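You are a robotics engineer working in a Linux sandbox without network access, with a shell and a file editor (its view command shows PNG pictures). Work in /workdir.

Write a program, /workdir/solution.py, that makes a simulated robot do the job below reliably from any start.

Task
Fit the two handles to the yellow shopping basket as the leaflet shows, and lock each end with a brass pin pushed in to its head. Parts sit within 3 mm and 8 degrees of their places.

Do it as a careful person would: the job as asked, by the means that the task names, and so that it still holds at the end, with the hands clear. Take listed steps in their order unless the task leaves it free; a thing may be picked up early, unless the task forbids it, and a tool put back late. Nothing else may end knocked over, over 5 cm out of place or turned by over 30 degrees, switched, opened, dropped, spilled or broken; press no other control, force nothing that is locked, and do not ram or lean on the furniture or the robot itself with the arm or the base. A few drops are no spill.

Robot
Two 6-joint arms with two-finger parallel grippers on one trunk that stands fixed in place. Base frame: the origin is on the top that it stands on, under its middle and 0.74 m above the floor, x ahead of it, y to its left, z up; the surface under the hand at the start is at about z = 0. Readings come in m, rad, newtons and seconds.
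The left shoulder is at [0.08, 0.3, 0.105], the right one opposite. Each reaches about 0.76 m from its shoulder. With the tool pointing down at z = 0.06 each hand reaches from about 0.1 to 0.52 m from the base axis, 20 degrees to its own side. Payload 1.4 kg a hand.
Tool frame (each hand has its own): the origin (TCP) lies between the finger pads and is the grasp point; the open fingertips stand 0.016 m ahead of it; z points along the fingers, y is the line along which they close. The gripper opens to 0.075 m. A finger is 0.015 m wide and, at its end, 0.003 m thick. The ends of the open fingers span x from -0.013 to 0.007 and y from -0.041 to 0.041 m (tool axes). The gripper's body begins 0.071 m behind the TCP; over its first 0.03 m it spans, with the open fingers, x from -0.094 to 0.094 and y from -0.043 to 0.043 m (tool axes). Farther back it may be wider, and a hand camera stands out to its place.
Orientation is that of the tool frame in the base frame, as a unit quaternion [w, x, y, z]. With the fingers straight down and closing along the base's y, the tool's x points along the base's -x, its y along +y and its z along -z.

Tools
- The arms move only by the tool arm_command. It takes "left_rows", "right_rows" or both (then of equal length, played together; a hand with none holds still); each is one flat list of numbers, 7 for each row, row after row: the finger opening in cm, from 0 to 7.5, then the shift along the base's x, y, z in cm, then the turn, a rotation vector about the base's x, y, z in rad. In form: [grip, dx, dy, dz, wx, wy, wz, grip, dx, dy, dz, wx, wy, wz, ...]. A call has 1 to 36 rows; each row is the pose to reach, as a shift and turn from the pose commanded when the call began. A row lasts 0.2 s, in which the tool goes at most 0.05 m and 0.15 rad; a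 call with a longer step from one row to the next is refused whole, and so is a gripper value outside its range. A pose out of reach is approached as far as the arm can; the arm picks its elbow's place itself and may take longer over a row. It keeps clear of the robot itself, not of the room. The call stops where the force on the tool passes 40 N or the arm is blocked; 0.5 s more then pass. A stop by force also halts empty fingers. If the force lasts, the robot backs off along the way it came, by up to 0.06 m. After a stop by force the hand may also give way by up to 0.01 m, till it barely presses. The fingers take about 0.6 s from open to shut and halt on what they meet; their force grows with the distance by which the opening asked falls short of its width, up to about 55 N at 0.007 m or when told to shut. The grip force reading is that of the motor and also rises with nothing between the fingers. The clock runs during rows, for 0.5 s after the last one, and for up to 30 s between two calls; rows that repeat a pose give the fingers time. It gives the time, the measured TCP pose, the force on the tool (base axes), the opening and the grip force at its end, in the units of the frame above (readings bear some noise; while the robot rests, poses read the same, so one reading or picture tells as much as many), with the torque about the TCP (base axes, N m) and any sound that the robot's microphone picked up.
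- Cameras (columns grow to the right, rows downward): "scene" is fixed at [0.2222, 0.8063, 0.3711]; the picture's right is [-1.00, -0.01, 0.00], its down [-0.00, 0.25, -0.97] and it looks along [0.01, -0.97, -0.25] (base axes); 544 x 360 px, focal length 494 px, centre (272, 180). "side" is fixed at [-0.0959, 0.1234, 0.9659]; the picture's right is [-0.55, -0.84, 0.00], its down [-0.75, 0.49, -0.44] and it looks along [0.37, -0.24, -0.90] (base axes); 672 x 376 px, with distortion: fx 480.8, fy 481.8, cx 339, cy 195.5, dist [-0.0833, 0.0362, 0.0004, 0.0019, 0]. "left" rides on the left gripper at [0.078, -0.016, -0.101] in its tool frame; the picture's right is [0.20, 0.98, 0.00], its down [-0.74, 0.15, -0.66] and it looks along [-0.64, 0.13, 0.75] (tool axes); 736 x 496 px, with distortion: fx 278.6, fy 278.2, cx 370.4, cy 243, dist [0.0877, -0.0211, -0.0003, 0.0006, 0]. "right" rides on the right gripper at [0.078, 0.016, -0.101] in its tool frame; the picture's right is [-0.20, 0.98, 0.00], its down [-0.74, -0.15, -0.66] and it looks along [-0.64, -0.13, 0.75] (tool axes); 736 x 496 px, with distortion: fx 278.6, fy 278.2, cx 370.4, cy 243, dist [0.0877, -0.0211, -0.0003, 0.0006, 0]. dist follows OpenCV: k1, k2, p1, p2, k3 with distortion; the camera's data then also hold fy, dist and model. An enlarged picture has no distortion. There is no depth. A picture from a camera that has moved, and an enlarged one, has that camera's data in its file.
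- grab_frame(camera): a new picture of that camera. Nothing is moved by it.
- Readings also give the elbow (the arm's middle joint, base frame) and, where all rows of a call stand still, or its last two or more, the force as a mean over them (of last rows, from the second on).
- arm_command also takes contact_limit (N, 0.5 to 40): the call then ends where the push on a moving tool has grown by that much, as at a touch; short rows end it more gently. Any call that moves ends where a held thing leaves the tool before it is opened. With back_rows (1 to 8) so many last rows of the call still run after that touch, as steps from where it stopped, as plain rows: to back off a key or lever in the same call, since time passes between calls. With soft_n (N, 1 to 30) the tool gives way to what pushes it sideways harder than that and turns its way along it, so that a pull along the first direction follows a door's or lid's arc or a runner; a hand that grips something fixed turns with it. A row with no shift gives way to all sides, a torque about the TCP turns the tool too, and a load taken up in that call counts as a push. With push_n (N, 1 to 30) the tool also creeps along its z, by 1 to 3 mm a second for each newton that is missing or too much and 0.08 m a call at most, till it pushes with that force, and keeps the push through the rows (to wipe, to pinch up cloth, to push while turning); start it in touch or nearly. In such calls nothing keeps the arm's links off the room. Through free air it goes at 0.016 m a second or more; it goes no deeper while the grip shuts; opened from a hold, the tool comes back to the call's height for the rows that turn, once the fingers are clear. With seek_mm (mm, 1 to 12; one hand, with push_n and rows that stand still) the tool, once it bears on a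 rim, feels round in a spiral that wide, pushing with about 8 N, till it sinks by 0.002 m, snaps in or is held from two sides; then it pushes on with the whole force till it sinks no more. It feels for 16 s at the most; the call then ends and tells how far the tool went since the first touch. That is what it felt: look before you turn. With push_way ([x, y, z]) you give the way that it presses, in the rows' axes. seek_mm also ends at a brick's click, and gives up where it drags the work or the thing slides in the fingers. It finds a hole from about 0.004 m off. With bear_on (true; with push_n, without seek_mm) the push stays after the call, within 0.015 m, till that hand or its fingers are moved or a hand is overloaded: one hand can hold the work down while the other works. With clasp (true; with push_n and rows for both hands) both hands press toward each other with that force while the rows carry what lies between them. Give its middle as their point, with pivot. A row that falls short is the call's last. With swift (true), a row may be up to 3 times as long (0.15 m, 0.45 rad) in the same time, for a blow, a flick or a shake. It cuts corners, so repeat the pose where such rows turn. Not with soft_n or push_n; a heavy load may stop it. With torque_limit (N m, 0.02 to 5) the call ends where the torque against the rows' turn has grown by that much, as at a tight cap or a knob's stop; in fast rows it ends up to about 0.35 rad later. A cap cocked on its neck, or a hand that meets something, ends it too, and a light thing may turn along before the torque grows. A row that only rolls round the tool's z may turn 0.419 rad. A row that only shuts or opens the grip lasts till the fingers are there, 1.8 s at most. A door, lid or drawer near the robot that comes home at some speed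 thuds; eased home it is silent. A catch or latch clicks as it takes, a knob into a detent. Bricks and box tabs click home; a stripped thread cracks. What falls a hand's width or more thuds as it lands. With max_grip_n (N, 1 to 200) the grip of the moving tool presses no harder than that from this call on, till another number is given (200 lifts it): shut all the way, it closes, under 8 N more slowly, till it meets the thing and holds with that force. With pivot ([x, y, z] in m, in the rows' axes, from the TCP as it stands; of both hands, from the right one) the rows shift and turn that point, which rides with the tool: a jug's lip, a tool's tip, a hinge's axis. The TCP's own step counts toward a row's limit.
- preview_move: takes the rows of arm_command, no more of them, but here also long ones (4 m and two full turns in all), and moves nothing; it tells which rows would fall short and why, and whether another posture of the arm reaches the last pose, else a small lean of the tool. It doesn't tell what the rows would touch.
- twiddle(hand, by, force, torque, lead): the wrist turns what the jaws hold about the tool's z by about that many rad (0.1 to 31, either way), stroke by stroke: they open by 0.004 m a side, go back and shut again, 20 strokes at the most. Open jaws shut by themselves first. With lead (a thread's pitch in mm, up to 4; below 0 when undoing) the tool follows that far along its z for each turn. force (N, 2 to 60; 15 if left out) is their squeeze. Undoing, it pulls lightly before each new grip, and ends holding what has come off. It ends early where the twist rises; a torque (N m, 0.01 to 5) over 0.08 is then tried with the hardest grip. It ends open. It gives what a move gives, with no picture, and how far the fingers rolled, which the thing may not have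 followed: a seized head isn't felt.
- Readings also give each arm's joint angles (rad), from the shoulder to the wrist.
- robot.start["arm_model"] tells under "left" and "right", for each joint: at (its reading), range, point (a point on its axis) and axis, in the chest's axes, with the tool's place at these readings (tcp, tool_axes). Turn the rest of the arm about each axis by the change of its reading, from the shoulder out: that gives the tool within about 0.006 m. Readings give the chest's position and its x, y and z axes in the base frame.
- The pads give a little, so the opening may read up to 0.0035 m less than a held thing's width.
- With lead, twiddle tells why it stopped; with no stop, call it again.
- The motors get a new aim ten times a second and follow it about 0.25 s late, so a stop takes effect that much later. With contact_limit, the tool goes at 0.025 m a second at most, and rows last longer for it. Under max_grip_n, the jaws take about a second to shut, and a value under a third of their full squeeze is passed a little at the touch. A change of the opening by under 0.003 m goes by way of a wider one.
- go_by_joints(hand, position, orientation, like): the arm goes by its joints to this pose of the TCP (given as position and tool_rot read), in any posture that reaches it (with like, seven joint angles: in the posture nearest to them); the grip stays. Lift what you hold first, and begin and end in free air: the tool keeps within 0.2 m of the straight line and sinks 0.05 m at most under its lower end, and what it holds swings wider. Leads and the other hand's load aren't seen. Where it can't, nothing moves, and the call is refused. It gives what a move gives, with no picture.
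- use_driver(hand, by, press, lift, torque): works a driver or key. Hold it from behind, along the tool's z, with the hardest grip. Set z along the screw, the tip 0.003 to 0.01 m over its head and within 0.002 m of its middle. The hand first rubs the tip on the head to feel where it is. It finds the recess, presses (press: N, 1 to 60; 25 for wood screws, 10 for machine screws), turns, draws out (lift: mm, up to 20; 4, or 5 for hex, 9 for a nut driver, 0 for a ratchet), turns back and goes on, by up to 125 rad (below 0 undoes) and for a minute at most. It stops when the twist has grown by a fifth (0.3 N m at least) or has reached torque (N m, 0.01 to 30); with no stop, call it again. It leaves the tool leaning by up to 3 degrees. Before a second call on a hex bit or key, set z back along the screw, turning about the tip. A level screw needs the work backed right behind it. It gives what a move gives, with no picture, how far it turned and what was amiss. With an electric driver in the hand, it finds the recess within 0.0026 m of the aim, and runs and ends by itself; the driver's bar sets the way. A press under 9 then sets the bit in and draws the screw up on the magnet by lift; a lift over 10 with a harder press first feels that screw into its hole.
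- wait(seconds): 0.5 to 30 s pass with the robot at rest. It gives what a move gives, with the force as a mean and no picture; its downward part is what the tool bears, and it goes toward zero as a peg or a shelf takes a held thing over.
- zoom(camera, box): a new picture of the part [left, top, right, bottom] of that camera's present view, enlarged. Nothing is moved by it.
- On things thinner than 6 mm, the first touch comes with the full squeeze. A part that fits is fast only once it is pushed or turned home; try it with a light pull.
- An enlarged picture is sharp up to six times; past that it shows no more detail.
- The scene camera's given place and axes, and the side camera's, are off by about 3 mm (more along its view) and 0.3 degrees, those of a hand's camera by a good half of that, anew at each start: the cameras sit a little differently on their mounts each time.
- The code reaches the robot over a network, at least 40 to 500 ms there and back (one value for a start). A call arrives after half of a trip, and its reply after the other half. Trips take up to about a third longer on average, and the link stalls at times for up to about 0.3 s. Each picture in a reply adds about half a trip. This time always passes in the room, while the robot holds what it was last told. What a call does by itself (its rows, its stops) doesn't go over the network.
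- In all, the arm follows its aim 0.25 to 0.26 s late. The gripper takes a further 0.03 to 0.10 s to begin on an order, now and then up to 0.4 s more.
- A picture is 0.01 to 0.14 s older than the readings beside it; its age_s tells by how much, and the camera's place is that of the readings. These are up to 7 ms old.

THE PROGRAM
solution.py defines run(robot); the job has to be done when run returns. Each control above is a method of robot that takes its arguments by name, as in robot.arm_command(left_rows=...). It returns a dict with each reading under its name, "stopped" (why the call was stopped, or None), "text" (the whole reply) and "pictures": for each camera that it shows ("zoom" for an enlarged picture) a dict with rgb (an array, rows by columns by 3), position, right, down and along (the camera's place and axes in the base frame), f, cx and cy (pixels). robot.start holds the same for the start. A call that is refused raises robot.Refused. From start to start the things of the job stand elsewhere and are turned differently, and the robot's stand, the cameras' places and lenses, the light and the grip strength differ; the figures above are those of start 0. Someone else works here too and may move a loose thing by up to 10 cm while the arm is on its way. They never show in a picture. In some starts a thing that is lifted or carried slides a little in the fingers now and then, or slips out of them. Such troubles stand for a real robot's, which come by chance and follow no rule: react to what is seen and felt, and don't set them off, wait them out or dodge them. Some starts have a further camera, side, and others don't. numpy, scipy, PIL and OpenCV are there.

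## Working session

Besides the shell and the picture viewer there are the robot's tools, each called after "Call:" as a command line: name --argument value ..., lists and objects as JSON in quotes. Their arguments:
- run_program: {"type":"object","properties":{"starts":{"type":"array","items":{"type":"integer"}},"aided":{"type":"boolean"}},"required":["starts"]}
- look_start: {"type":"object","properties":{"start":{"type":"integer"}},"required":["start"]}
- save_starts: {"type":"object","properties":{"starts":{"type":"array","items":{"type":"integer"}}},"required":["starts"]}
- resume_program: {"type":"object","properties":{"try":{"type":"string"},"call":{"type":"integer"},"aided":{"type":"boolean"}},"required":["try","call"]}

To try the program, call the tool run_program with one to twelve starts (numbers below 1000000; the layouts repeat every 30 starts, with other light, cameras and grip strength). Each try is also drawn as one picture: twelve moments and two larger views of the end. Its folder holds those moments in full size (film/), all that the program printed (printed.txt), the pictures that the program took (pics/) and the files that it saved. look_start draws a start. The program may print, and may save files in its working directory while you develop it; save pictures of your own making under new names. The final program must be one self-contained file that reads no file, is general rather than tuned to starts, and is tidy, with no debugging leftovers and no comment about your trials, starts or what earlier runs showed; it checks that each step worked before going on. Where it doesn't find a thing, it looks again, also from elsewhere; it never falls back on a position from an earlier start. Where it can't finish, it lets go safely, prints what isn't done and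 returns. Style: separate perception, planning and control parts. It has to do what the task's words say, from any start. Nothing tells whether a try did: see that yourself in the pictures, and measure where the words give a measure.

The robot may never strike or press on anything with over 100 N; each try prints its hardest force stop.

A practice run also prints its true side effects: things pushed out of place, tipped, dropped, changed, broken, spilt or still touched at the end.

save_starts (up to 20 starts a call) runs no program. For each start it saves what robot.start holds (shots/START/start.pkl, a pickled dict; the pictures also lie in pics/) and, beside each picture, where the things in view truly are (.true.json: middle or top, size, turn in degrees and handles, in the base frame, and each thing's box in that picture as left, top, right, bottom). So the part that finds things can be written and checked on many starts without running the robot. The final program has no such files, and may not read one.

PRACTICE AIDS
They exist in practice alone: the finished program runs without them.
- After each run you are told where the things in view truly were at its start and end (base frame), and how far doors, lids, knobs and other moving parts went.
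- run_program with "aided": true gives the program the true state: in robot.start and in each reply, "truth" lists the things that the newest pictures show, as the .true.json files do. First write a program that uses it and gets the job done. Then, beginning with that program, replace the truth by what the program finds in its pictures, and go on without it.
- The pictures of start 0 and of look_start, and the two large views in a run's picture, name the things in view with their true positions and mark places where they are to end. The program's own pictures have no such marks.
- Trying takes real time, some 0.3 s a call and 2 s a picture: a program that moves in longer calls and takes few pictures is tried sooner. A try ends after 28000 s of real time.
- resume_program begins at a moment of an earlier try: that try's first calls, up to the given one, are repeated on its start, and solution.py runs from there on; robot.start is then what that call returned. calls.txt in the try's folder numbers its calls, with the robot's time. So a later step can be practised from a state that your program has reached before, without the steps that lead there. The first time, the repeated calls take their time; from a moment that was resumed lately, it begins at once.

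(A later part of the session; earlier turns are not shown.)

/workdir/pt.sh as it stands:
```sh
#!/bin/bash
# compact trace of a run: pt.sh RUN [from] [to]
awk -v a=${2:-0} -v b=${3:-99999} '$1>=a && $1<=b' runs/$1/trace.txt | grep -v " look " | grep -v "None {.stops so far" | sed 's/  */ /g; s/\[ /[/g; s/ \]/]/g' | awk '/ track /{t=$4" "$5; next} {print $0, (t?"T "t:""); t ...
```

View /workdir/tmp/a.png

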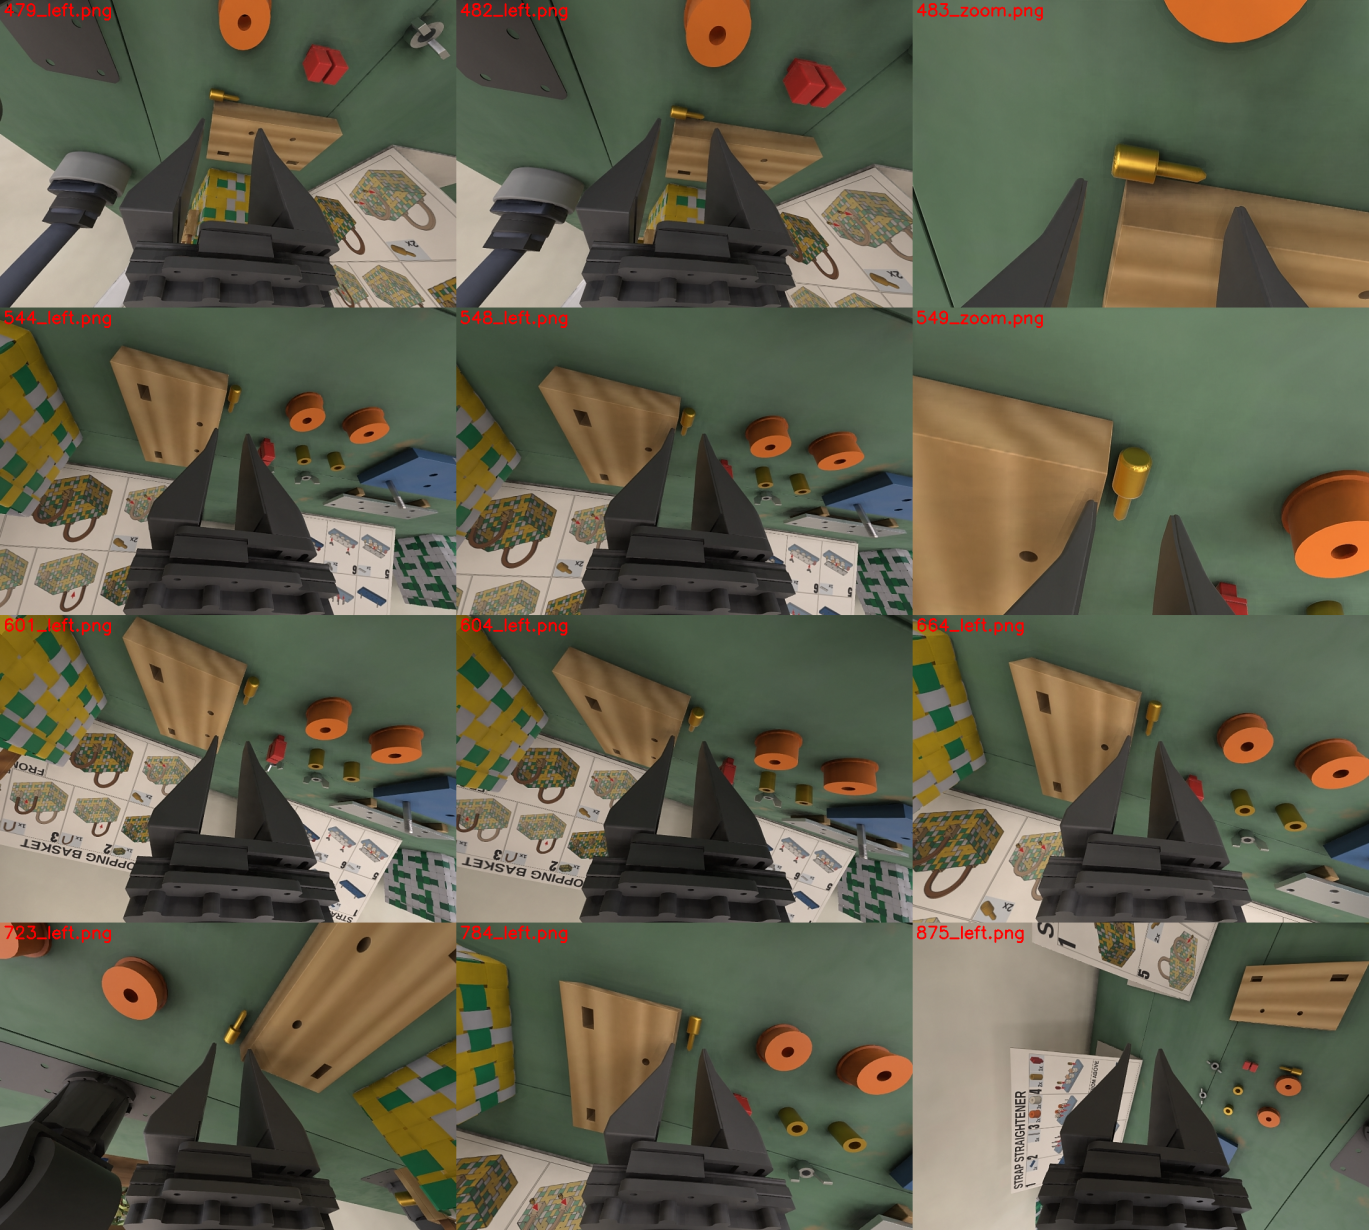

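```bash
cd /workdir; cat src/60_grips.py src/62_plans.py
```

```text
# =============================================================================
# Planning: grips
# =============================================================================

ABOVE_PIN, LOOK_HEIGHT = 0.06, 0.028


def raised(frames, *heights):
    """Each frame at each of the heights above itself: (N, heights, 4, 4)."""
    return np.array([pose(height * EZ) for height in heights]) @ frames[:, None]


def drawn_back(frames, *distances, axis=EZ):
    """Each frame drawn back along its own axis by each of the distances: (N, distances, 4, 4)."""
    return frames[:, None] @ np.array([pose(-distance * axis) for distance in distances])


@dataclass(eq=False)
class Grip:
    """The tool in a thing's frame, with open and with shut fingers.

    A less sure grip has a penalty, counted as lost room. The hand comes from the direction up, and so far along it as
    the stroke the fingers are clear of the thing. Laid is the tool in the frame of where a pin is to come to rest.
    """
    open: np.ndarray
    shut: np.ndarray
    opening: float
    width: float
    penalty: float = 0.0
    stroke: float = 0.04
    up: np.ndarray = None
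    laid: np.ndarray = None

    def __post_init__(self):
        self.up = -self.open[:3, 2] if self.up is None else self.up
        self.laid = self.shut if self.laid is None else self.laid
        self.clear = self.over(self.stroke)
        self.way_down = np.array([self.over(height) for height in (0, LOOK_HEIGHT, ABOVE_PIN)])

    def over(self, height):
        return shifted(self.open, height * self.up)


def pointing_down(tilt, yaw=0.0):
    """The tool's turn with the fingers down and then tilted so as to lower the camera; in degrees."""
    return turn(np.radians(yaw) * EZ) @ turn(-np.radians(tilt) * EY) @ FINGERS_DOWN


def fingertips_at(point, rotation):
    """The tool with that turn whose fingertips' lower corner is at the point's height, and their middle over it."""
    corners = FINGER_PIECES[0][:2] @ rotation.T
    return pose(point - np.r_[corners[:, :2].mean(0), corners[:, 2].min()], rotation)


def side_grip(tilt, lean=0, reverse=False, skew=0, shank=False):
    """Across a lying pin's head or shank; angles in degrees. The camera is behind the pin unless reversed.

    A skewed pin turns square to the fingers as they shut.
    """
    rotation = pointing_down(tilt, 180 * reverse)
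    tilt, lean, skew = np.radians([tilt, lean, skew])
    ahead = 6 * MM * max(0, np.sin(tilt))
    at = pose((17 * MM - ahead * reverse if shank else -3.5 * MM + ahead * (not reverse)) * EX)
    opening = 0.022 + 0.012 * abs(skew)
    tool = pose(rotation=turn(lean * EX)) @ fingertips_at(((opening / 2 + 3 * MM) * abs(np.sin(lean)) - HEAD_RADIUS) * EZ, rotation)
    penalty = 0.07 * lean ** 2 + 0.025 * skew ** 2 + 0.003 * abs(tilt) + 5 * MM * shank + 3 * MM * (tilt > 0.7)
    return Grip(at @ upright(0, 0, skew) @ tool, at @ tool, opening, 2 * (SHANK_RADIUS if shank else HEAD_RADIUS), penalty, up=EZ)


def end_grip(tilt, yaw):
    """From a lying pin's tip to the back of its head."""
    tool = fingertips_at(np.array([(PIN_TIP - HEAD_HALF) / 2, 0, -HEAD_RADIUS]), pointing_down(tilt, yaw))
    return Grip(tool, tool, 0.042, PIN_TIP + HEAD_HALF, (7 + 0.02 * abs(tilt)) * MM)


def top_grip(tilt, yaw):
    """On the head of a pin that hangs upright. It is laid down tip first, the flatter the more the camera is raised."""
    tool = pose(rotation=TIP_DOWN.T) @ fingertips_at(-2.5 * MM * EZ, pointing_down(tilt, yaw))
    tip = pose((PIN_TIP, 0, 1.5 * MM - HEAD_RADIUS), pointing_down(42) @ tool[:3, :3].T)
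    return Grip(tool, tool, 0.026, 2 * HEAD_RADIUS, 0.25 * MM * (tilt + 30), up=-EX, laid=tip @ pose(-PIN_TIP * EX) @ tool)


def pusher(tilt, reverse):
    """Shut fingertips against the back of a pin's head. A camera that leans far over the basket sees little of it."""
    tool = pose((-HEAD_HALF, 0, -2.5 * MM), pointing_down(tilt, 180 * reverse)) @ pose(-FINGER_PIECES[0][0 if reverse else 1])
    return Grip(tool, tool, 0, 0, 12 * MM * (tilt < -15))


def arch_grip(angle, tilt, reverse):
    """On the faces of a handle's arch at an angle from its top, with the tool tilted in the handle's plane; in degrees."""
    point = ARCH_Z * EZ + turn(np.radians(angle) * EY) @ EZ * (SOCKET_X - MM)
    tool = pose(point, turn(np.radians(tilt) * EY) @ pointing_down(0, 180 * reverse)) @ pose((3 * MM, 0, -4 * MM))
    x, _, z = carry(inverse(tool), HANDLE_BALLS[:, :3]).T
    stroke = 0.038 - z[(x < 0.012) & (x > np.minimum(z - 0.027, -0.012))].min()
    return Grip(tool, tool, 0.032, HANDLE_THICKNESS, (0.04 * abs(angle) + 0.08 * abs(tilt - angle)) * MM, stroke)


def rim_grip(wall, along, tilt, reverse):
    """On one of the basket's four walls, at a distance from its middle, with the tool tilted along it."""
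    frame = upright(0, 0, wall * np.pi / 2) @ pose((along, BASKET_HALF[1 - wall % 2], BASKET_HEIGHT - 0.012), turn(np.radians(tilt) * EY))
    tool = frame @ pose(rotation=pointing_down(0, 180 * reverse)) @ pose(6 * MM * EX)
    return Grip(tool, tool, 0.03, 3.5 * MM, 0.1 * abs(along) + abs(tilt) * 0.04 * MM)


# Balls that fill each thing when it is carried.
PIN_BALLS = np.r_[beads(-3 * MM * EX, 3 * MM * EX, 2, HEAD_RADIUS), beads(0.012 * EX, 0.021 * EX, 2, SHANK_RADIUS)]
HANDLE_BALLS = np.array([(*carry(box.frame, share * box.half[0] * EX), 6 * MM)
                         for box in handle_boxes(np.eye(4)) for share in (-0.8, -0.4, 0, 0.4, 0.8)])

BOTH = (False, True)
# Families of grips from which a pin can go into its hole; the first of each is the plain one.
LOCKING_GRIPS = [[side_grip(tilt, lean, reverse, skew) for lean in (0, -10, 10) for skew in (0, -20, 20)]
                 for tilt, reverse in ((0, True), (-12, True), (13, True), (33, False), (28, False))]
PLAIN_GRIPS = [side_grip(tilt, 0, reverse) for tilt in (0, -20, 20, 40) for reverse in BOTH]
PIN_GRIPS = [side_grip(tilt, lean, reverse, skew, shank) for tilt, lean, reverse, skew, shank
             in itertools.product(range(-30, 46, 15), range(-20, 21, 10), BOTH, range(-30, 31, 15), BOTH)
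             if not shank or (tilt >= 30 if reverse else tilt <= 0)]
PIN_GRIPS += [end_grip(tilt, yaw) for tilt in range(-30, 46, 5) for yaw in (-90, 90)]
TOP_GRIPS = [top_grip(*choice) for choice in itertools.product((-30, -22, -12, 0, 15), range(0, 360, 15))]
PUSHERS = [pusher(*choice) for choice in ((-10, True), (-25, True), (0, True), (13, True), (45, False), (38, False), (30, False))]
HANDLE_GRIPS = [arch_grip(*choice) for choice in itertools.product(range(-80, 81, 20), range(-55, 56, 5), BOTH)]
HANDLE_GRIPS = [grip for grip in HANDLE_GRIPS if grip.stroke < 0.06]
BASKET_GRIPS = [rim_grip(*choice) for choice in itertools.product(range(4), (0, -0.02, 0.02), (0, -20, 20), BOTH)]


def basket_balls(scene):
    boxes = basket_boxes(np.eye(4)) + replace(scene, basket=np.eye(4)).on_basket()
    points = hull_points([box.corners() for box in boxes], 0.016)
    return np.c_[points, np.full(len(points), 2 * MM)]


# =============================================================================
# Planning: which hand takes what, how, and where to
# =============================================================================

HANDLE_LIFT, HANDLE_HOVER = 0.03, SOCKET_TOP - SEATED_Z + 5 * MM
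# How far a pin is out of its home: well before the hole, and with its tip at the mouth.
PIN_STANDOFF, PIN_HOVER = 0.04, PIN_TIP - HEAD_HALF + 3 * MM
# The same once it is past the mouth, stays in the hole by itself, has entered the handle's leg, and is home.
PAST_MOUTH, SAFE_IN_HOLE, IN_LEG, HOME_WITHIN = 13.5 * MM, 11 * MM, 8 * MM, 1.5 * MM
SEATED_WITHIN = 2 * MM
LEANS = np.radians([0, 10, -10, 20, -20, 24, -24, 28, -28, 32, -32, 36, -36])
CAMERA_PLACE = np.array([0.078, 0, -0.101])


@dataclass
class Plan:
    """A hand takes a thing with a grip and brings it to the goal."""
    score: float
    side: float = 0.0
    thing: np.ndarray = None
    grip: Grip = None
    goal: np.ndarray = None
    room: float = -1.0

    def __bool__(self):
        return bool(self.score > 0)


NO_PLAN = Plan(-1.0)


def best_of(plans):
    return max(plans, key=lambda plan: plan.score, default=NO_PLAN)


@dataclass
class Planner:
    """Chooses hands, grips and places for a scene, for arms with these joint offsets. The idle arm rests.

    So that a failed choice is not simply repeated, it shuns the tool poses at which a hand has failed, and daring lets
    it stray from the best choice by that much room.
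    """
    scene: Scene
    offsets: dict
    rng: np.random.Generator
    failed: list = field(default_factory=list)
    daring: float = 0.0
    enough: float = 7 * MM
    worst_grip: float = 8 * MM

    def given(self, **changes):
        return replace(self, scene=replace(self.scene, **changes))

    def without(self, thing):
        return replace(self, scene=self.scene.without(thing))

    def lenient(self, enough=3 * MM):
        return replace(self, enough=enough, worst_grip=np.inf)

    def ever_bolder(self):
        """This planner, then ones that make do with less room, and at last one that repeats what has failed."""
        planners = [self, *(self.lenient(enough * MM) for enough in (5.5, 3, 0.5))]
        return planners + [replace(self.lenient(), failed=[])] * bool(self.failed)

    def scored(self, room, penalty=0.0):
        """Above zero where the room is enough."""
        return np.where(room >= self.enough, room - penalty + 0.05 + self.daring * self.rng.random(np.shape(room)), -1.0)

    def untried(self, side, tools):
        """Plenty of room for each tool pose, but none for one like those at which that hand has failed."""
        rooms = np.full(len(tools), PLENTY)
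        for failed in (tool for hand, tool in self.failed if hand == side):
            rooms[(length((tools - failed)[:, :3, 3]) < 0.012) & (length(rotvec(tools @ inverse(failed))) < 0.25)] = -1
        return rooms

    def space(self, side, gap, load=np.zeros((0, 4))):
        return Space(side, self.scene.obstacles(), arm_boxes(-side, rest_joints(-side), OPEN), gap, load, self.offsets[side])

    # ---- pins on the table

    def pick_rooms(self, side, pin, grips):
        """The room for each grip; none where the hand's camera would not see the pin on the way down."""
        ways = pin @ np.array([grip.way_down for grip in grips])
        eyes = ways[:, 1:, :3, :3] @ (CAMERA_PLACE - 0.016 * side * EY) + ways[:, 1:, :3, 3]
        hidden = self.scene.hides(eyes, pin).all(1)
        rooms = np.where(hidden | (np.array([grip.penalty for grip in grips]) > self.worst_grip), -1, self.untried(side, ways[:, 0]))
        for gap in {gap for grip in grips for gap in (grip.opening, grip.width)}:
            rows = [index for index, grip in enumerate(grips) if gap in (grip.opening, grip.width)]
            rooms[rows] = self.without(pin).space(side, gap).least_room(ways[rows], rooms[rows])
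        return rooms

    def can_pick(self, pin):
        choices = [TOP_GRIPS] if hangs(pin) else [PLAIN_GRIPS, PIN_GRIPS]
        return any((self.pick_rooms(side, pin, grips) >= self.enough).any() for grips in choices for side in SIDES.values())

    def spots(self, side, grips, count=700):
        """Places where a pin may be laid for that hand to take with one of the grips, and the room there."""
        places = self.rng.uniform((0.06, -0.45, HEAD_RADIUS), (0.46, 0.3, HEAD_RADIUS), (8 * count, 3))
        places = places[(self.scene.distance(places) > 0.04) & in_work_area(places)][:count]
        spots = np.array([upright(x, y, self.rng.uniform(-np.pi, np.pi), z) for x, y, z in places])
        space = self.space(side, 0.034)
        rooms = np.max([space.least_room(raised(spots @ grip.shut, 0, ABOVE_PIN)) for grip in grips], 0)
        roomy = rooms > self.enough + 3 * MM
        return spots[roomy], rooms[roomy] - 3 * MM

    def lay(self, side, pin, grip, pick_room, spots, rooms):
        """The best of the spots for a pin that is taken with that grip."""
        rooms = self.space(side, grip.opening).least_room(raised(spots @ grip.laid, 0, ABOVE_PIN), rooms)
        penalties = grip.penalty + 0.01 * length(spots[:, :3, 3] - pin[:3, 3]) + 0.2 * np.maximum(0, 0.016 - rooms)
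        scores = self.scored(np.minimum(rooms, pick_room), penalties)
        return Plan(scores.max(), side, pin, grip, spots[scores.argmax()]) if len(spots) else NO_PLAN

    def shift_pin(self, pin, spots, rooms):
        """The best way to bring a pin to one of the spots."""
        plans, grips = [], TOP_GRIPS if hangs(pin) else PIN_GRIPS
        for side in SIDES.values():
            picks = self.pick_rooms(side, pin, grips)
            scores = self.scored(picks, np.array([grip.penalty for grip in grips]))
            for index in np.argsort(-scores)[:24]:
                if scores[index] > max(0, best_of(plans).score + MM):
                    plans.append(self.without(pin).lay(side, pin, grips[index], picks[index], spots, rooms))
        return best_of(plans)

    # ---- pins into their holes

    def insertion(self, side, socket, grip):
        """Brings a pin that is held, or pushed, with that grip into the socket; the goal is leaned about its axis."""
        own_lean = np.arctan(grip.shut[2, 1] / grip.shut[1, 1])
        homes = hole(self.scene.basket, *socket) @ np.array([pose(rotation=turn(lean * EX)) for lean in LEANS - own_lean])
        ways = drawn_back(homes, 2 * MM, PIN_HOVER, PIN_STANDOFF, axis=EX) @ grip.shut
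        space = self.without(self.scene.basket).space(side, grip.width + MM)
        space.obstacles += [replace(box, slack=min(5 * MM, self.enough - 2.5 * MM)) for box in self.scene.basket_parts()]
        rooms = space.least_room(ways, self.untried(side, homes @ grip.shut))
        scores = self.scored(rooms, 6 * MM * np.abs(LEANS))
        return Plan(scores.max(), side, None, grip, homes[scores.argmax()], rooms[scores.argmax()])

    def ways_in(self, socket):
        """Each hand and family of grips that can serve the socket, as (plan, grips), best first."""
        ways = [(self.insertion(side, socket, grips[0]), grips) for side in SIDES.values() for grips in LOCKING_GRIPS]
        return sorted((way for way in ways if way[0]), key=lambda way: -way[0].score)

    def push(self, socket, near=0):
        """Presses a pin home with shut fingers, by choice with the hand on the near side."""
        plans = [self.insertion(side, socket, grip) for side in SIDES.values() for grip in PUSHERS]
        return best_of([replace(plan, score=plan.score + 6 * MM * (plan.side == near) - plan.grip.penalty) for plan in plans if plan])

    def regrip(self, socket):
        """Takes hold of the pin that stands out of the socket."""
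        return next((way for way, _ in self.ways_in(socket)), NO_PLAN)

    def lock(self, socket):
        """Takes a pin as it lies and puts it into the socket."""
        plans = []
        for (way, grips), pin in itertools.product(self.ways_in(socket), itertools.filterfalse(hangs, self.scene.pins)):
            picks = self.pick_rooms(way.side, pin, grips)
            scores = self.scored(np.minimum(picks, way.room), np.array([grip.penalty for grip in grips]) - 0.2 * (picks + way.room))
            plans += [Plan(score, way.side, pin, grip, way.goal, min(pick, way.room)) for score, grip, pick in zip(scores, grips, picks)]
        ranked = sorted(filter(None, plans), key=lambda plan: -plan.score)
        return next((plan for plan in ranked if self.insertion(plan.side, socket, plan.grip)), NO_PLAN)

    def stage(self, socket):
        """Lays a pin so that it can be taken to the socket, or else where the socket's hand can take it at all."""
        ways = self.ways_in(socket)[:3]
        choices = [(way.side, grips[:1], count) for count in (700, 2500) for way, grips in ways]
        for side, grips, count in choices + [(way.side, PLAIN_GRIPS[:2], 400) for way, _ in ways[:1]]:
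            for pin in sorted(self.scene.pins, key=lambda pin: -side * pin[1, 3]):
                plan = self.shift_pin(pin, *self.without(pin).spots(side, grips, count))
                if plan:
                    return plan
        return NO_PLAN

    # ---- handles

    def seating(self, side, grips, goal, rooms):
        """For each grip, the room for bringing a handle to that seat and leaving it there."""
        tools, clear = (goal @ np.array(poses) for poses in zip(*((grip.shut, grip.clear) for grip in grips)))
        ways = np.concatenate([raised(tools, HANDLE_HOVER + 8 * MM, 0), clear[:, None]], 1)
        return self.space(side, grips[0].opening).least_room(ways, rooms)

    def seats(self, face):
        """A handle fits either way round."""
        return [seat(self.scene.basket, face) @ upright(0, 0, yaw) for yaw in (0, np.pi)]

    def fit_handle(self, handle, face):
        """Takes the handle to that side of the basket."""
        plans, rest = [], self.without(handle)
        tools, clear = (handle @ np.array(poses) for poses in zip(*((grip.shut, grip.clear) for grip in HANDLE_GRIPS)))
        penalties = np.array([grip.penalty for grip in HANDLE_GRIPS])
        for side, goal in itertools.product(SIDES.values(), self.seats(face)):
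            ways = np.concatenate([raised(tools, 0, HANDLE_LIFT), clear[:, None]], 1)
            rooms = rest.space(side, HANDLE_GRIPS[0].opening).least_room(ways, rest.seating(side, HANDLE_GRIPS, goal, self.untried(side, tools)))
            crossing = 0.05 * max(0, side * (self.scene.basket[1, 3] - goal[1, 3])) + 0.02 * length(goal[:3, 3] - handle[:3, 3])
            scores = self.scored(rooms, penalties + crossing)
            plans.append(Plan(scores.max(), side, handle, HANDLE_GRIPS[scores.argmax()], goal, rooms[scores.argmax()]))
        return best_of(plans)

    def next_handle(self, strict=False):
        """The handle to fit now, with an eye to the one after it. If strict, that one has to be possible too."""
        plans = []
        for handle, face in itertools.product(self.scene.handles, sorted({-1, 1} - set(self.scene.fitted))):
            plan = self.fit_handle(handle, face)
            if plan and len(self.scene.handles) > 1 and not self.scene.fitted:
                after = self.without(handle).given(fitted=[face]).next_handle()
                plan = replace(plan, score=plan.score + after.score if after or strict else 0.1 * plan.score)
            plans.append(plan)
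        return best_of(plans)

    # ---- the basket

    def carry_basket(self, goal):
        """Takes the basket by its rim and slides it to the goal."""
        basket, plans = self.scene.basket, []
        tools, way = np.array([grip.shut for grip in BASKET_GRIPS]), between(basket, goal, 8)
        for side in SIDES.values():
            rooms = self.without(basket).space(side, 0.004).least_room(way[None, ::2] @ tools[:, None], self.untried(side, basket @ tools))
            for place in (basket, goal):
                rooms = self.given(basket=place).space(side, 0.03).least_room(drawn_back(place @ tools, 0, BASKET_GRIPS[0].stroke), rooms)
            scores = self.scored(rooms, np.array([grip.penalty for grip in BASKET_GRIPS]))
            plans.append(Plan(scores.max(), side, basket, BASKET_GRIPS[scores.argmax()], goal))
        return best_of(plans)

    def basket_places(self):
        """Places to which the basket can slide, nearest first."""
        basket, balls = self.scene.basket, basket_balls(self.scene)
        steps = np.arange(-0.105, 0.11, 0.015)
        moves = np.array(list(itertools.product(steps, steps, np.radians([0, -6, 6, -12, 12, -20, 20, -28, 28, -45, 45, -65, 65]))))
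        moves = moves[np.argsort(length(moves * (1, 1, 0.1)))][1:]
        space = self.without(basket).space(1, 0)
        least = min(self.enough, space.load_room(placed(basket[None], balls)) - MM)
        for x, y, yaw in moves:
            goal = shifted(basket @ upright(0, 0, yaw), (x, y, 0))
            if all(space.load_room(placed(way, balls)) > least for way in (goal[None], between(basket, goal, 8))):
                yield goal

    def move_basket(self, needs, limit=150):
        """The least move of the basket after which each need, a test of a planner, is met."""
        needs = list(needs)
        for place in itertools.islice(self.basket_places(), limit):
            there = self.given(basket=place)
            unmet = next((need for need in needs if not need(there)), None)
            if unmet is not None:
                needs.sort(key=lambda need: need is not unmet)
            elif plan := self.carry_basket(place):
                return plan
        return NO_PLAN

    def with_handles(self):
        return self.given(handles=[], fitted=[-1, 1])

    def serves(self, socket):
        """Whether a pin can be put into the socket and pressed home, with room to spare."""
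        fussy = replace(self.with_handles(), enough=self.enough + 3 * MM)
        return fussy.push(socket) and (socket in self.scene.pinned or fussy.ways_in(socket))

    def make_room(self, socket=None):
        """Moves the basket so that all the rest can be done, or at least the socket or else the next handle."""
        def served(socket):
            return lambda planner: planner.serves(socket)

        def free(pin):
            return lambda planner: planner.with_handles().can_pick(pin)

        pins = [free(pin) for pin in self.scene.pins if free(pin)(self.given(basket=pose(EX)))]
        sockets = [served(other) for other in SOCKETS if other == socket or other not in self.scene.pinned]
        if socket is None:
            choices = [[lambda planner: planner.next_handle(True), *sockets, *pins], [lambda planner: planner.next_handle()]]
        elif socket in self.scene.pinned:
            choices = [sockets + pins, [served(socket)]]
        else:
            choices = [sockets + pins, [served(socket), lambda planner: any(need(planner) for need in pins)], pins]
        return next(filter(None, (self.move_basket(needs) for needs in choices if not all(need(self) for need in needs))), NO_PLAN)


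def face_of(basket, frame):
    return int(np.sign(carry(inverse(basket), frame[:3, 3])[1]))


def socket_of(basket, frame):
    return face_of(basket, frame), int(np.sign(carry(inverse(basket), frame[:3, 3])[0]))
```

```bash
cd /workdir; grep -n "STEP\|TROUBLE\|gap\|down\|REPLAN" runs/035_start113/trace.txt | cut -c1-170
```

```text
32:63 124s STEP seat_handle -1.0 room 0.022 [-21.4   0.  110.    0.  150.    0. ] penalty 0.0016 0.007
35:71 134s gap 0.0062 of 0.007
69:120 199s STEP seat_handle 1.0 room 0.022 [-36.4   0.  100.7   0.  140.    0. ] penalty 0.0016 0.007
72:128 208s gap 0.0063 of 0.007
100:171 251s STEP insert_pin -1.0 room 0.0188 [ -7.1   0.   11.3 179.   -0.   18.8] penalty 0.0006 0.007
103:185 266s down rise -0.7 lag 5.1 [-0.7 -0.4  0.1] [ 0.8 -0.5  6.5]
104:186 268s gap 0.0099 of 0.0108
121:218 309s STEP insert_pin 1.0 room 0.0113 [  -0.1   -0.    11.4 -178.9    0.    20.4] penalty 0.0037 0.007
124:236 336s down rise -0.7 lag 5.1 [0.5 0.1 0.1] [-0.9 -0.8  7.2]
125:237 338s gap 0.0094 of 0.0108
144:270 372s STEP shift_pin -1.0 room -1.0 [ 17.2   0.   10.6   0.  180.    0. ] penalty 0.0067 0.007
147:283 390s down rise -1.5 lag 3.9 [-0.6  0.6  0.1] [ 0.3 -0.8  9. ]
148:284 391s gap 0.0035 of 0.0049
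150:300 407s STEP insert_pin -1.0 room 0.0101 [  -0.1   -0.    11.4 -178.9    0.    20.4] penalty 0.0007 0.007
153:315 426s down rise 0.1 lag 3.7 [-0.1 -0.1  0.1] [-0.6  0.8  4.6]
154:316 427s gap 0.0093 of 0.0108
175:350 465s STEP insert_pin -1.0 room 0.0029 [  -3.8   -2.3   12.8 -170.     0.     0. ] penalty 0.0021 0.0005
178:361 493s TROUBLE something is in the right hand's way
211:414 576s STEP shift_pin 1.0 room -1.0 [  8.3   7.8  11.2 110.4 110.4 -29.6] penalty 0.0076 0.0055
214:427 593s down rise -0.5 lag 3.6 [-0.4  1.1  0.2] [-2.9  0.   5.6]
215:428 595s gap 0.0301 of 0.0304
217:444 617s STEP insert_pin 1.0 room 0.0153 [ -3.8   2.3  12.8 170.   -0.    0. ] penalty 0.0021 0.007
220:457 632s down rise -0.2 lag 4.8 [ 0.3  0.2 -0.1] [-1.2  1.3  7.5]
221:458 633s gap 0.0094 of 0.0108
```

```bash
cd /workdir; cat > callmap.py <<'E'
"""callmap.py RUN picfrom picto: calls with their picture numbers"""
import sys,glob
d='runs/'+sys.argv[1]
pics=sorted((int(f.split('/')[-1].split('_')[0]),f.split('/')[-1]) for f in glob.glob(d+'/pics/*.png')); pics=[p for p in pics if p[0]>0]
it=iter(pics); cur=0
for l in open(d+'/calls.txt'):
    p=''
    if 'grab_frame' in l or 'zoom' in l: cur,p=next(it)
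    if int(sys.argv[2])<=cur<=int(sys.argv[3]): print(l.strip(),p)
E
python callmap.py 034_start113 475 494; W=170 ./pt.sh 035_start113 345 365
```

```text
431 568.7 s grab_frame 475_right.png
432 576.4 s arm_command 
433 580.3 s arm_command 
434 580.5 s grab_frame 479_left.png
435 580.7 s zoom 480_zoom.png
436 583.0 s arm_command 
437 583.1 s grab_frame 482_left.png
438 583.4 s zoom 483_zoom.png
439 585.2 s arm_command 
440 586.1 s arm_command 
441 586.9 s arm_command 
442 587.8 s arm_command 
443 588.7 s arm_command 
444 590.0 s arm_command 
445 591.0 s arm_command 
446 593.1 s arm_command 
447 597.0 s arm_command 
448 600.3 s arm_command 
449 600.5 s grab_frame 494_left.png
345 advance -1.0 [-1.2 -0.7 0.2 -0.1 0. 0.8] gave 1.8 [3.1 0.8 -0.1] [((-51, -88, 89), 93), ((51, 89, 89), 90), ((49, -89, 89), 93)] 
350 head 1.00 51 [-1.1 0. -0.7 0. -3.7 -0.5] eye [0.0122 0.0339 0.2005] [((-50, -89, 89), 93), ((50, 90, 89), 93), ((50, -88, 89), 93)] 
350 STEP insert_pin -1.0 room 0.0029 [-3.8 -2.3 12.8 -170. 0. 0.] penalty 0.0021 0.0005 
354 pin 1.00 104 [179.5 222.6 9.3 -0. 0.2 1.6] 
359 pin 0.91 93 [179.5 222.3 8.2 -0. 0.1 0.6] 
361 TROUBLE something is in the right hand's way 
```

```bash
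cd /workdir; cat src/52_paths.py src/58_scene.py
```

```text
# =============================================================================
# Planning: room to move
# =============================================================================

PLENTY, GUIDED = 22 * MM, 7 * MM
JOINT_LEVERS = np.array([0.35, 0.35, 0.3, 0.22, 0.16, 0.11])


@dataclass
class Box:
    """An obstacle, its edges rounded. Slack is credited to the distance from one that the hand's camera has in sight."""
    frame: np.ndarray
    half: np.ndarray
    rounding: float = 0.0
    slack: float = 0.0

    def bounds(self):
        return self.frame[:3, 3], np.abs(self.frame[:3, :3]) @ self.half

    def distance(self, points):
        beyond = np.abs((points - self.frame[:3, 3]) @ self.frame[:3, :3]) - (self.half - self.rounding)
        return length(np.maximum(beyond, 0)) + np.minimum(beyond.max(-1), 0) + (self.slack - self.rounding)

    def corners(self):
        return carry(self.frame, CUBE * self.half)

    def hides(self, eye, points):
        """Which of the points lie behind the box for an eye at that place."""
        start = (eye - self.frame[:3, 3]) @ self.frame[:3, :3]
        sight = (points - self.frame[:3, 3]) @ self.frame[:3, :3] - start + 1e-9
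        first, second = (-self.half - start) / sight, (self.half - start) / sight
        enter, leave = np.minimum(first, second).max(-1), np.maximum(first, second).min(-1)
        return (enter < leave) & (leave > 0) & (enter < 1)


def box_between(frame, low, high):
    low, high = np.array(low, float), np.array(high, float)
    return Box(frame @ pose((low + high) / 2), np.abs(high - low) / 2)


def box_along(start, end, half_width):
    start, end = np.array(start, float), np.array(end, float)
    along = unit(end - start)
    across = unit(np.cross(along, EX if abs(along[0]) < 0.9 else EY))
    return Box(pose((start + end) / 2, np.c_[along, across, np.cross(along, across)]),
               np.array([length(end - start) / 2, half_width, half_width]))


def rounded(box, radius):
    """The box, grown by the radius on all sides."""
    return Box(box.frame, box.half + radius, radius)


def capsule(start, end, radius):
    return rounded(box_along(start, end, 0), radius)


def basket_boxes(frame):
    x, y = BASKET_HALF + 2.5 * MM
    walls = [((-x, side * y, 0), (x, side * (y - 5 * MM), BASKET_HEIGHT)) for side in (-1, 1)]
    walls += [((side * x, -y, 0), (side * (x - 5 * MM), y, BASKET_HEIGHT)) for side in (-1, 1)]
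    return [box_between(frame, *ends) for ends in [*walls, *socket_boxes()]]


def basket_hull(frame):
    return box_between(frame, (*-BASKET_HALF - 2 * MM, 0), (*BASKET_HALF + 2 * MM, BASKET_HEIGHT))


def basket_mouth(frame):
    """The space from which a thing would fall into the basket."""
    return box_between(frame, (*-BASKET_HALF + 0.015, 0), (*BASKET_HALF - 0.015, 1))


def holder_box(frame):
    return box_between(frame, HOLDER_SIZE * (-0.5, -0.5, 0), HOLDER_SIZE * (0.5, 0.5, 1))


def wall_box(y):
    return box_between(np.eye(4), (-0.3, y - 0.3, 0), (0.9, y, 0.8))


def leaflet_boxes(frame):
    """The leaning board and the stand behind it; the frame is at the middle of its foot, x pointing behind it."""
    board = frame @ pose(rotation=turn(LEAFLET_LEAN * EY))
    return [box_between(board, (0, -LEAFLET_HALF, 0), (0.1, LEAFLET_HALF, LEAFLET_SLOPE)),
            box_between(frame, (0.1, -LEAFLET_HALF, 0), (0.2, LEAFLET_HALF, 0.18))]


def handle_boxes(frame):
    angles = np.linspace(0, np.pi, 7)
    line = np.r_[[SOCKET_X * EX], np.c_[SOCKET_X * np.cos(angles), 0 * angles, ARCH_Z + SOCKET_X * np.sin(angles)], [-SOCKET_X * EX]]
    return [Box(frame @ pose((a + b) / 2, np.c_[unit(b - a), EY, np.cross(unit(b - a), EY)]),
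                np.array([length(b - a) / 2 + MM, HANDLE_THICKNESS / 2, LEG_WIDTH / 2 + MM])) for a, b in zip(line, line[1:])]


def pin_boxes(frame):
    return [box_between(frame, (-HEAD_HALF, -HEAD_RADIUS, -HEAD_RADIUS), (PIN_TIP, HEAD_RADIUS, HEAD_RADIUS))]


# The arms' columns and the post between them; then the same with the arms' feet.
POSTS = [*(capsule(arm_base(side), arm_base(side) + 0.105 * EZ, 0.038) for side in (-1, 1)),
         rounded(box_between(np.eye(4), (-0.014, -0.014, -0.02), (0.014, 0.014, 0.025)), 0.034), capsule((0, 0, 0), (0, 0, 0.082), 0.037),
         capsule((0, 0, 0.1), (-0.173, 0, 0.55), 0.023)]
ROBOT_BOXES = POSTS + [rounded(box_between(pose(arm_base(side)), (-0.021, -0.092, 0), (0.021, 0.092, 0.047)), 0.017) for side in (-1, 1)]
# The same as the robot guards them; then its shoulder and upper arm, by their links' indices.
GUARDED_BODY = [*(capsule(arm_base(side) + (0.002, -0.073, 0.042), arm_base(side) + (0.002, 0.073, 0.042), 0.034) for side in (-1, 1)),
                capsule((0.009, 0, 0.035), (-0.008, 0, 0.066), 0.039), capsule((0.015, 0, 0.055), (-0.161, 0, 0.553), 0.013)]
GUARDED_LINKS = {0: capsule((0.01, 0, 0.107), (0.021, 0, 0.103), 0.043), 1: capsule((0, 0, 0.032), (-0.055, 0, 0.258), 0.04)}


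def arm_boxes(side, joints, gap):
    """A resting arm as an obstacle for the other one."""
    frames = link_frames(side, joints)
    shoulder, elbow, wrist, hand = (frames[index][:3, 3] for index in (1, 2, 3, 4))
    wide = max(0.045, gap / 2 + 0.027)
    tool = frames[-1]
    return [capsule(shoulder, elbow, 0.044), box_along(carry(frames[2], (0, 0, 0.05)), wrist, 0.038),
            box_between(frames[3], (-0.035, -0.036, -0.105), (0.1, 0.036, 0.035)),
            box_along(hand, carry(tool, (-0.044, 0, -0.08)), 0.032),
            box_between(tool, (-0.095, -wide, -0.12), (0.008, wide, -0.03)),
            box_between(tool, (-0.052, -gap / 2 - 0.017, -0.03), (0.006, gap / 2 + 0.017, 0.016)),
            box_along(carry(tool, (0, 0, -0.11)), carry(tool, (0.105, -0.02 * side, -0.11)), 0.018)]


def clearance(balls, obstacles, room):
    """Lowers each entry of room to the distance of that set of balls (N, M, 4) from the obstacles."""
    if not balls.size:
        return room
    centres, radii = balls[..., :3], balls[..., 3]
    low, high = (centres - radii[..., None]).min(1), (centres + radii[..., None]).max(1)
    for obstacle in obstacles:
        middle, span = obstacle.bounds()
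        rows = np.flatnonzero((np.maximum(low - middle, middle - high) - span).max(1) < room)
        if len(rows):
            near = (np.abs(centres[rows] - middle) - span).max(-1) - radii[rows] < room[rows, None]
            index, columns = np.nonzero(near)
            rows = rows[index]
            np.minimum.at(room, rows, obstacle.distance(centres[rows, columns]) - radii[rows, columns])
    return room


@dataclass
class Space:
    """What one arm has to keep clear of, with its opening, the balls of what it carries and where that may not go."""
    side: float
    obstacles: list
    other_arm: list
    gap: float
    load: np.ndarray = field(default_factory=lambda: np.zeros((0, 4)))
    offsets: np.ndarray = field(default_factory=lambda: np.zeros(6))
    barred: list = field(default_factory=list)

    def joints(self, tools):
        return joints_for(self.side, tools)

    def room(self, joints, enough=0.03, near_tips=0.0):
        """The distance to the nearest obstacle for each set of joint angles, up to enough.

        Fingertips and what they hold are guided by sight, so near_tips is credited to them.
        """
        shape = np.shape(joints)[:-1]
        joints = np.reshape(joints, (-1, 6))
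        result = np.full(len(joints), -1.0)
        valid = np.flatnonzero(joint_room(joints - self.offsets) > 0)
        for chunk in np.array_split(valid, len(valid) // 300 + 1) if len(valid) else ():
            result[chunk] = self._room(joints[chunk], enough, near_tips)
        return result.reshape(shape)

    def _room(self, joints, enough, near_tips):
        """The wrist also keeps ahead of the arm's upright axis, past which the arm would swing round."""
        frames = link_frames(self.side, joints)
        hand = hand_balls(self.side, self.gap)
        guided = np.r_[np.clip(1.3 - length(hand[:, [0, 2]]) / 0.06, 0, 1), np.ones(len(self.load))]
        balls = placed(frames[-1], np.r_[hand, self.load])
        room = np.minimum(enough, (balls[..., 2] - balls[..., 3] + 0.03 * guided * (near_tips > 0)).min(1))
        room = np.minimum(room, np.sum((frames[4] - frames[0])[:, :3, 3] * frames[0][:, :3, 0], -1) - 0.02)
        balls[..., 3] -= near_tips * guided
        upper, fore, wrist = (placed(frames[index], balls) for index, balls in LINK_BALLS.items())
        links = np.concatenate([upper[:, 2:], fore, wrist], 1)
        room = clearance(balls, self.obstacles + self.other_arm + POSTS, room)
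        room = clearance(links, self.obstacles + self.other_arm, np.minimum(room, (links[..., 2] - links[..., 3]).min(1)))
        room = clearance(balls[:, len(hand):], self.barred, room)
        return self._body_room(joints - self.offsets, room)

    def _body_room(self, readings, room):
        """The robot guards its own body by the joints' readings."""
        frames, hand = link_frames(self.side, readings), guard_balls(self.side, self.gap)
        room = clearance(placed(frames[-1], hand), GUARDED_BODY + self.other_arm, room)
        room = clearance(np.concatenate([placed(frames[index], LINK_BALLS[index]) for index in (2, 3)], 1), ROBOT_BOXES, room)
        for index, link in GUARDED_LINKS.items():
            room = clearance(placed(inverse(frames[index]) @ frames[-1], hand), [link], room)
        return room

    def load_room(self, balls):
        return clearance(balls, self.obstacles + self.other_arm + ROBOT_BOXES, np.full(len(balls), PLENTY)).min()

    def least_room(self, ways, room=None):
        """For each way, a row of tool poses with guided fingertips, the least room on it; no more than the room given."""
        joints = self.joints(ways)
        room = np.minimum(PLENTY if room is None else room, 0.14 * joint_room(joints - self.offsets).min(1) + 2 * MM)
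        for column in joints.swapaxes(0, 1):
            open_ways = room > 0
            room[open_ways] = np.minimum(room[open_ways], self.room(column[open_ways], PLENTY, GUIDED))
        return room

    def path(self, start, goal, margin, rng):
        """Corners of a free way through joint space, or None. Near a cramped end the margin shrinks."""
        ends = np.array([start, goal])
        end_rooms = self.room(ends, margin) - 1.5 * MM

        def free(joints):
            away = np.abs((joints[:, None] - ends) * JOINT_LEVERS).sum(-1)
            return (self.room(joints, margin) >= np.minimum(margin, (end_rooms + 0.05 * away).min(1))).all()

        def passable(first, second):
            way = np.linspace(first, second, int(np.abs((second - first) * JOINT_LEVERS).sum() / 0.012) + 2)
            return free(way[2::5]) and free(way)

        if passable(start, goal):
            return [start, goal]
        trees = [[(start, None)], [(goal, None)]]
        for attempt in range(900):
            if attempt % 3 and attempt > 40:
                grown, other = sorted(trees, key=len)
                near, spread = grown[rng.integers(len(grown) // 2, len(grown))][0], rng.uniform(0.05, 0.5)
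            else:
                grown, other = trees[attempt % 2], trees[1 - attempt % 2]
                near, spread = start + np.clip(rng.uniform(-0.3, 1.3), 0, 1) * (goal - start), rng.uniform(0.2, 1)
            aim = near + spread * (rng.normal(size=6) * (0.3, 0.35, 0.35, 0.4, 0.4, 0.5) - (0, 0.2, 0.35, 0.1, 0, 0))
            aim = np.clip(aim, JOINT_LOW + 0.1, JOINT_HIGH - 0.1)
            if free(aim[None]) and link_to(grown, aim, passable) and link_to(other, aim, passable):
                return shortened(branch(trees[0])[::-1] + branch(trees[1])[1:], passable)
        return None


def link_to(tree, aim, passable):
    for index in np.argsort([length((node - aim) * JOINT_LEVERS) for node, _ in tree])[:2]:
        if passable(tree[index][0], aim):
            tree.append((aim, index))
            return True
    return False


def branch(tree):
    """The nodes from the newest one back to the root."""
    index, nodes = len(tree) - 1, []
    while index is not None:
        node, index = tree[index]
        nodes.append(node)
    return nodes


def shortened(corners, passable):
    for index in range(len(corners) - 2, 0, -1):
        before, corner, after = corners[index - 1:index + 2]
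        closer = (before + after) / 4 + corner / 2
        if passable(before, after):
            del corners[index]
        elif passable(before, closer) and passable(closer, after):
            corners[index] = closer
    return corners


def between(start, end, count):
    """Poses on the straight line from one pose to another, both included."""
    spin = rotvec(end @ inverse(start))
    return np.array([pose(start[:3, 3] + share * (end[:3, 3] - start[:3, 3]), turn(share * spin) @ start[:3, :3])
                     for share in np.linspace(0, 1, count + 1)])


# =============================================================================
# Planning: the scene
# =============================================================================

def seat(basket, side):
    """Where a handle stands in the sockets on one side of the basket."""
    return basket @ pose((0, side * SLOT_Y, SEATED_Z))


def hole(basket, side, end):
    """The frame of a pin that is home in a socket."""
    return basket @ upright(end * SOCKET_X, side * (SOCKET_FACE + HEAD_HALF), -side * np.pi / 2, HOLE_Z)


def standing_out(home, pin):
    return (home - pin)[:3, 3] @ home[:3, 0]


LEG_ENDS = np.array([-SOCKET_X * EX, SOCKET_X * EX])
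SOCKETS = list(itertools.product((-1, 1), (-1, 1)))
# Before the first look: the most room that the things on the table may take.
UNSEEN = [box_between(np.eye(4), (0.07, -0.5, 0), (0.6, 0.5, 0.125)), wall_box(-0.47),
          box_between(pose((0.39, 0, 0), turn(LEAFLET_LEAN * EY)), (0, -0.8, 0), (0.2, 0.8, LEAFLET_SLOPE))]


def besides(things, one):
    return [thing for thing in things if thing is not one]


@dataclass
class Scene:
    """Where things are. Handles and pins are the loose ones; fitted and pinned name the sides and sockets that hold one."""
    basket: np.ndarray = None
    handles: list = field(default_factory=list)
    pins: list = field(default_factory=list)
    holders: list = field(default_factory=list)
    others: list = field(default_factory=lambda: copy.deepcopy(UNSEEN))
    fitted: list = field(default_factory=list)
    pinned: list = field(default_factory=list)
    pictures: list = field(default_factory=list)

    def drift(self, motion):
        """Follows a change in what is known of the arms, which shifts all that they have seen."""
        for frame in (*self.handles, *self.pins, *self.holders, *(box.frame for box in self.others),
                      *(picture.camera for picture in self.pictures)):
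            frame[:] = motion @ frame

    def without(self, thing):
        return replace(self, basket=None if thing is self.basket else self.basket,
                       handles=besides(self.handles, thing), pins=besides(self.pins, thing))

    def on_basket(self):
        boxes = [box for side in self.fitted for box in handle_boxes(seat(self.basket, side))]
        return boxes + [box for socket in self.pinned for box in pin_boxes(hole(self.basket, *socket))]

    def on_basket_except(self, points):
        """What is on the basket, but for the one handle or pin that those points belong to."""
        groups = [handle_boxes(seat(self.basket, side)) for side in self.fitted]
        groups += [pin_boxes(hole(self.basket, *socket)) for socket in self.pinned]
        return [box for group in groups for box in group if np.min([part.distance(points) for part in group], 0).mean() > 4 * MM]

    def basket_parts(self):
        return [] if self.basket is None else basket_boxes(self.basket) + self.on_basket()

    def obstacles(self):
        boxes = [*self.others, *map(holder_box, self.holders), *self.basket_parts()]
        boxes += [box for handle in self.handles for box in handle_boxes(handle)]
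        return boxes + [box for pin in self.pins for box in pin_boxes(pin)]

    def hides(self, eyes, pin):
        """For each eye, whether the basket or a holder hides a part of the pin."""
        boxes = [basket_hull(self.basket), *map(holder_box, self.holders)]
        points = carry(pin, PIN_BALLS[:1 if hangs(pin) else None, :3])
        return np.any([box.hides(eyes[..., None, :], points) for box in boxes], (0, -1))

    def distance(self, points):
        """How far the points are from the nearest thing."""
        return np.min([box.distance(points) for box in [*self.obstacles(), *ROBOT_BOXES, basket_hull(self.basket)]], 0)


def take_stock(scene):
    """Fills in the holders, the handles and everything else from the scene's pictures."""
    scene.holders = find_holders(scene.pictures)
    scene.pins = [pin for pin in scene.pins
                  if not hangs(pin) or any(holder_box(holder).distance(pin[:3, 3]) < 0.016 for holder in scene.holders)]
    handles = [find_handle(scene.pictures, holder) for holder in scene.holders]
    scene.handles = [handle for handle in handles if handle is not None]
    standing = [*map(holder_box, scene.holders), *(box for handle in scene.handles for box in handle_boxes(handle))]
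    ground = Ground(scene.pictures, standing)
    leaflet, wall = ground.leaflet(), wall_box(ground.right_end())
    known = [basket_hull(scene.basket), *standing, wall, *(box for pin in scene.pins for box in pin_boxes(pin)),
             *(rounded(box, 0.018) for box in ROBOT_BOXES),
             box_between(leaflet, (0, -LEAFLET_HALF - 0.02, 0), (0.3, LEAFLET_HALF + 0.02, 0.02))]
    scene.others = [wall, *leaflet_boxes(leaflet), *ground.clutter(known)]
    scene.pictures = []
```

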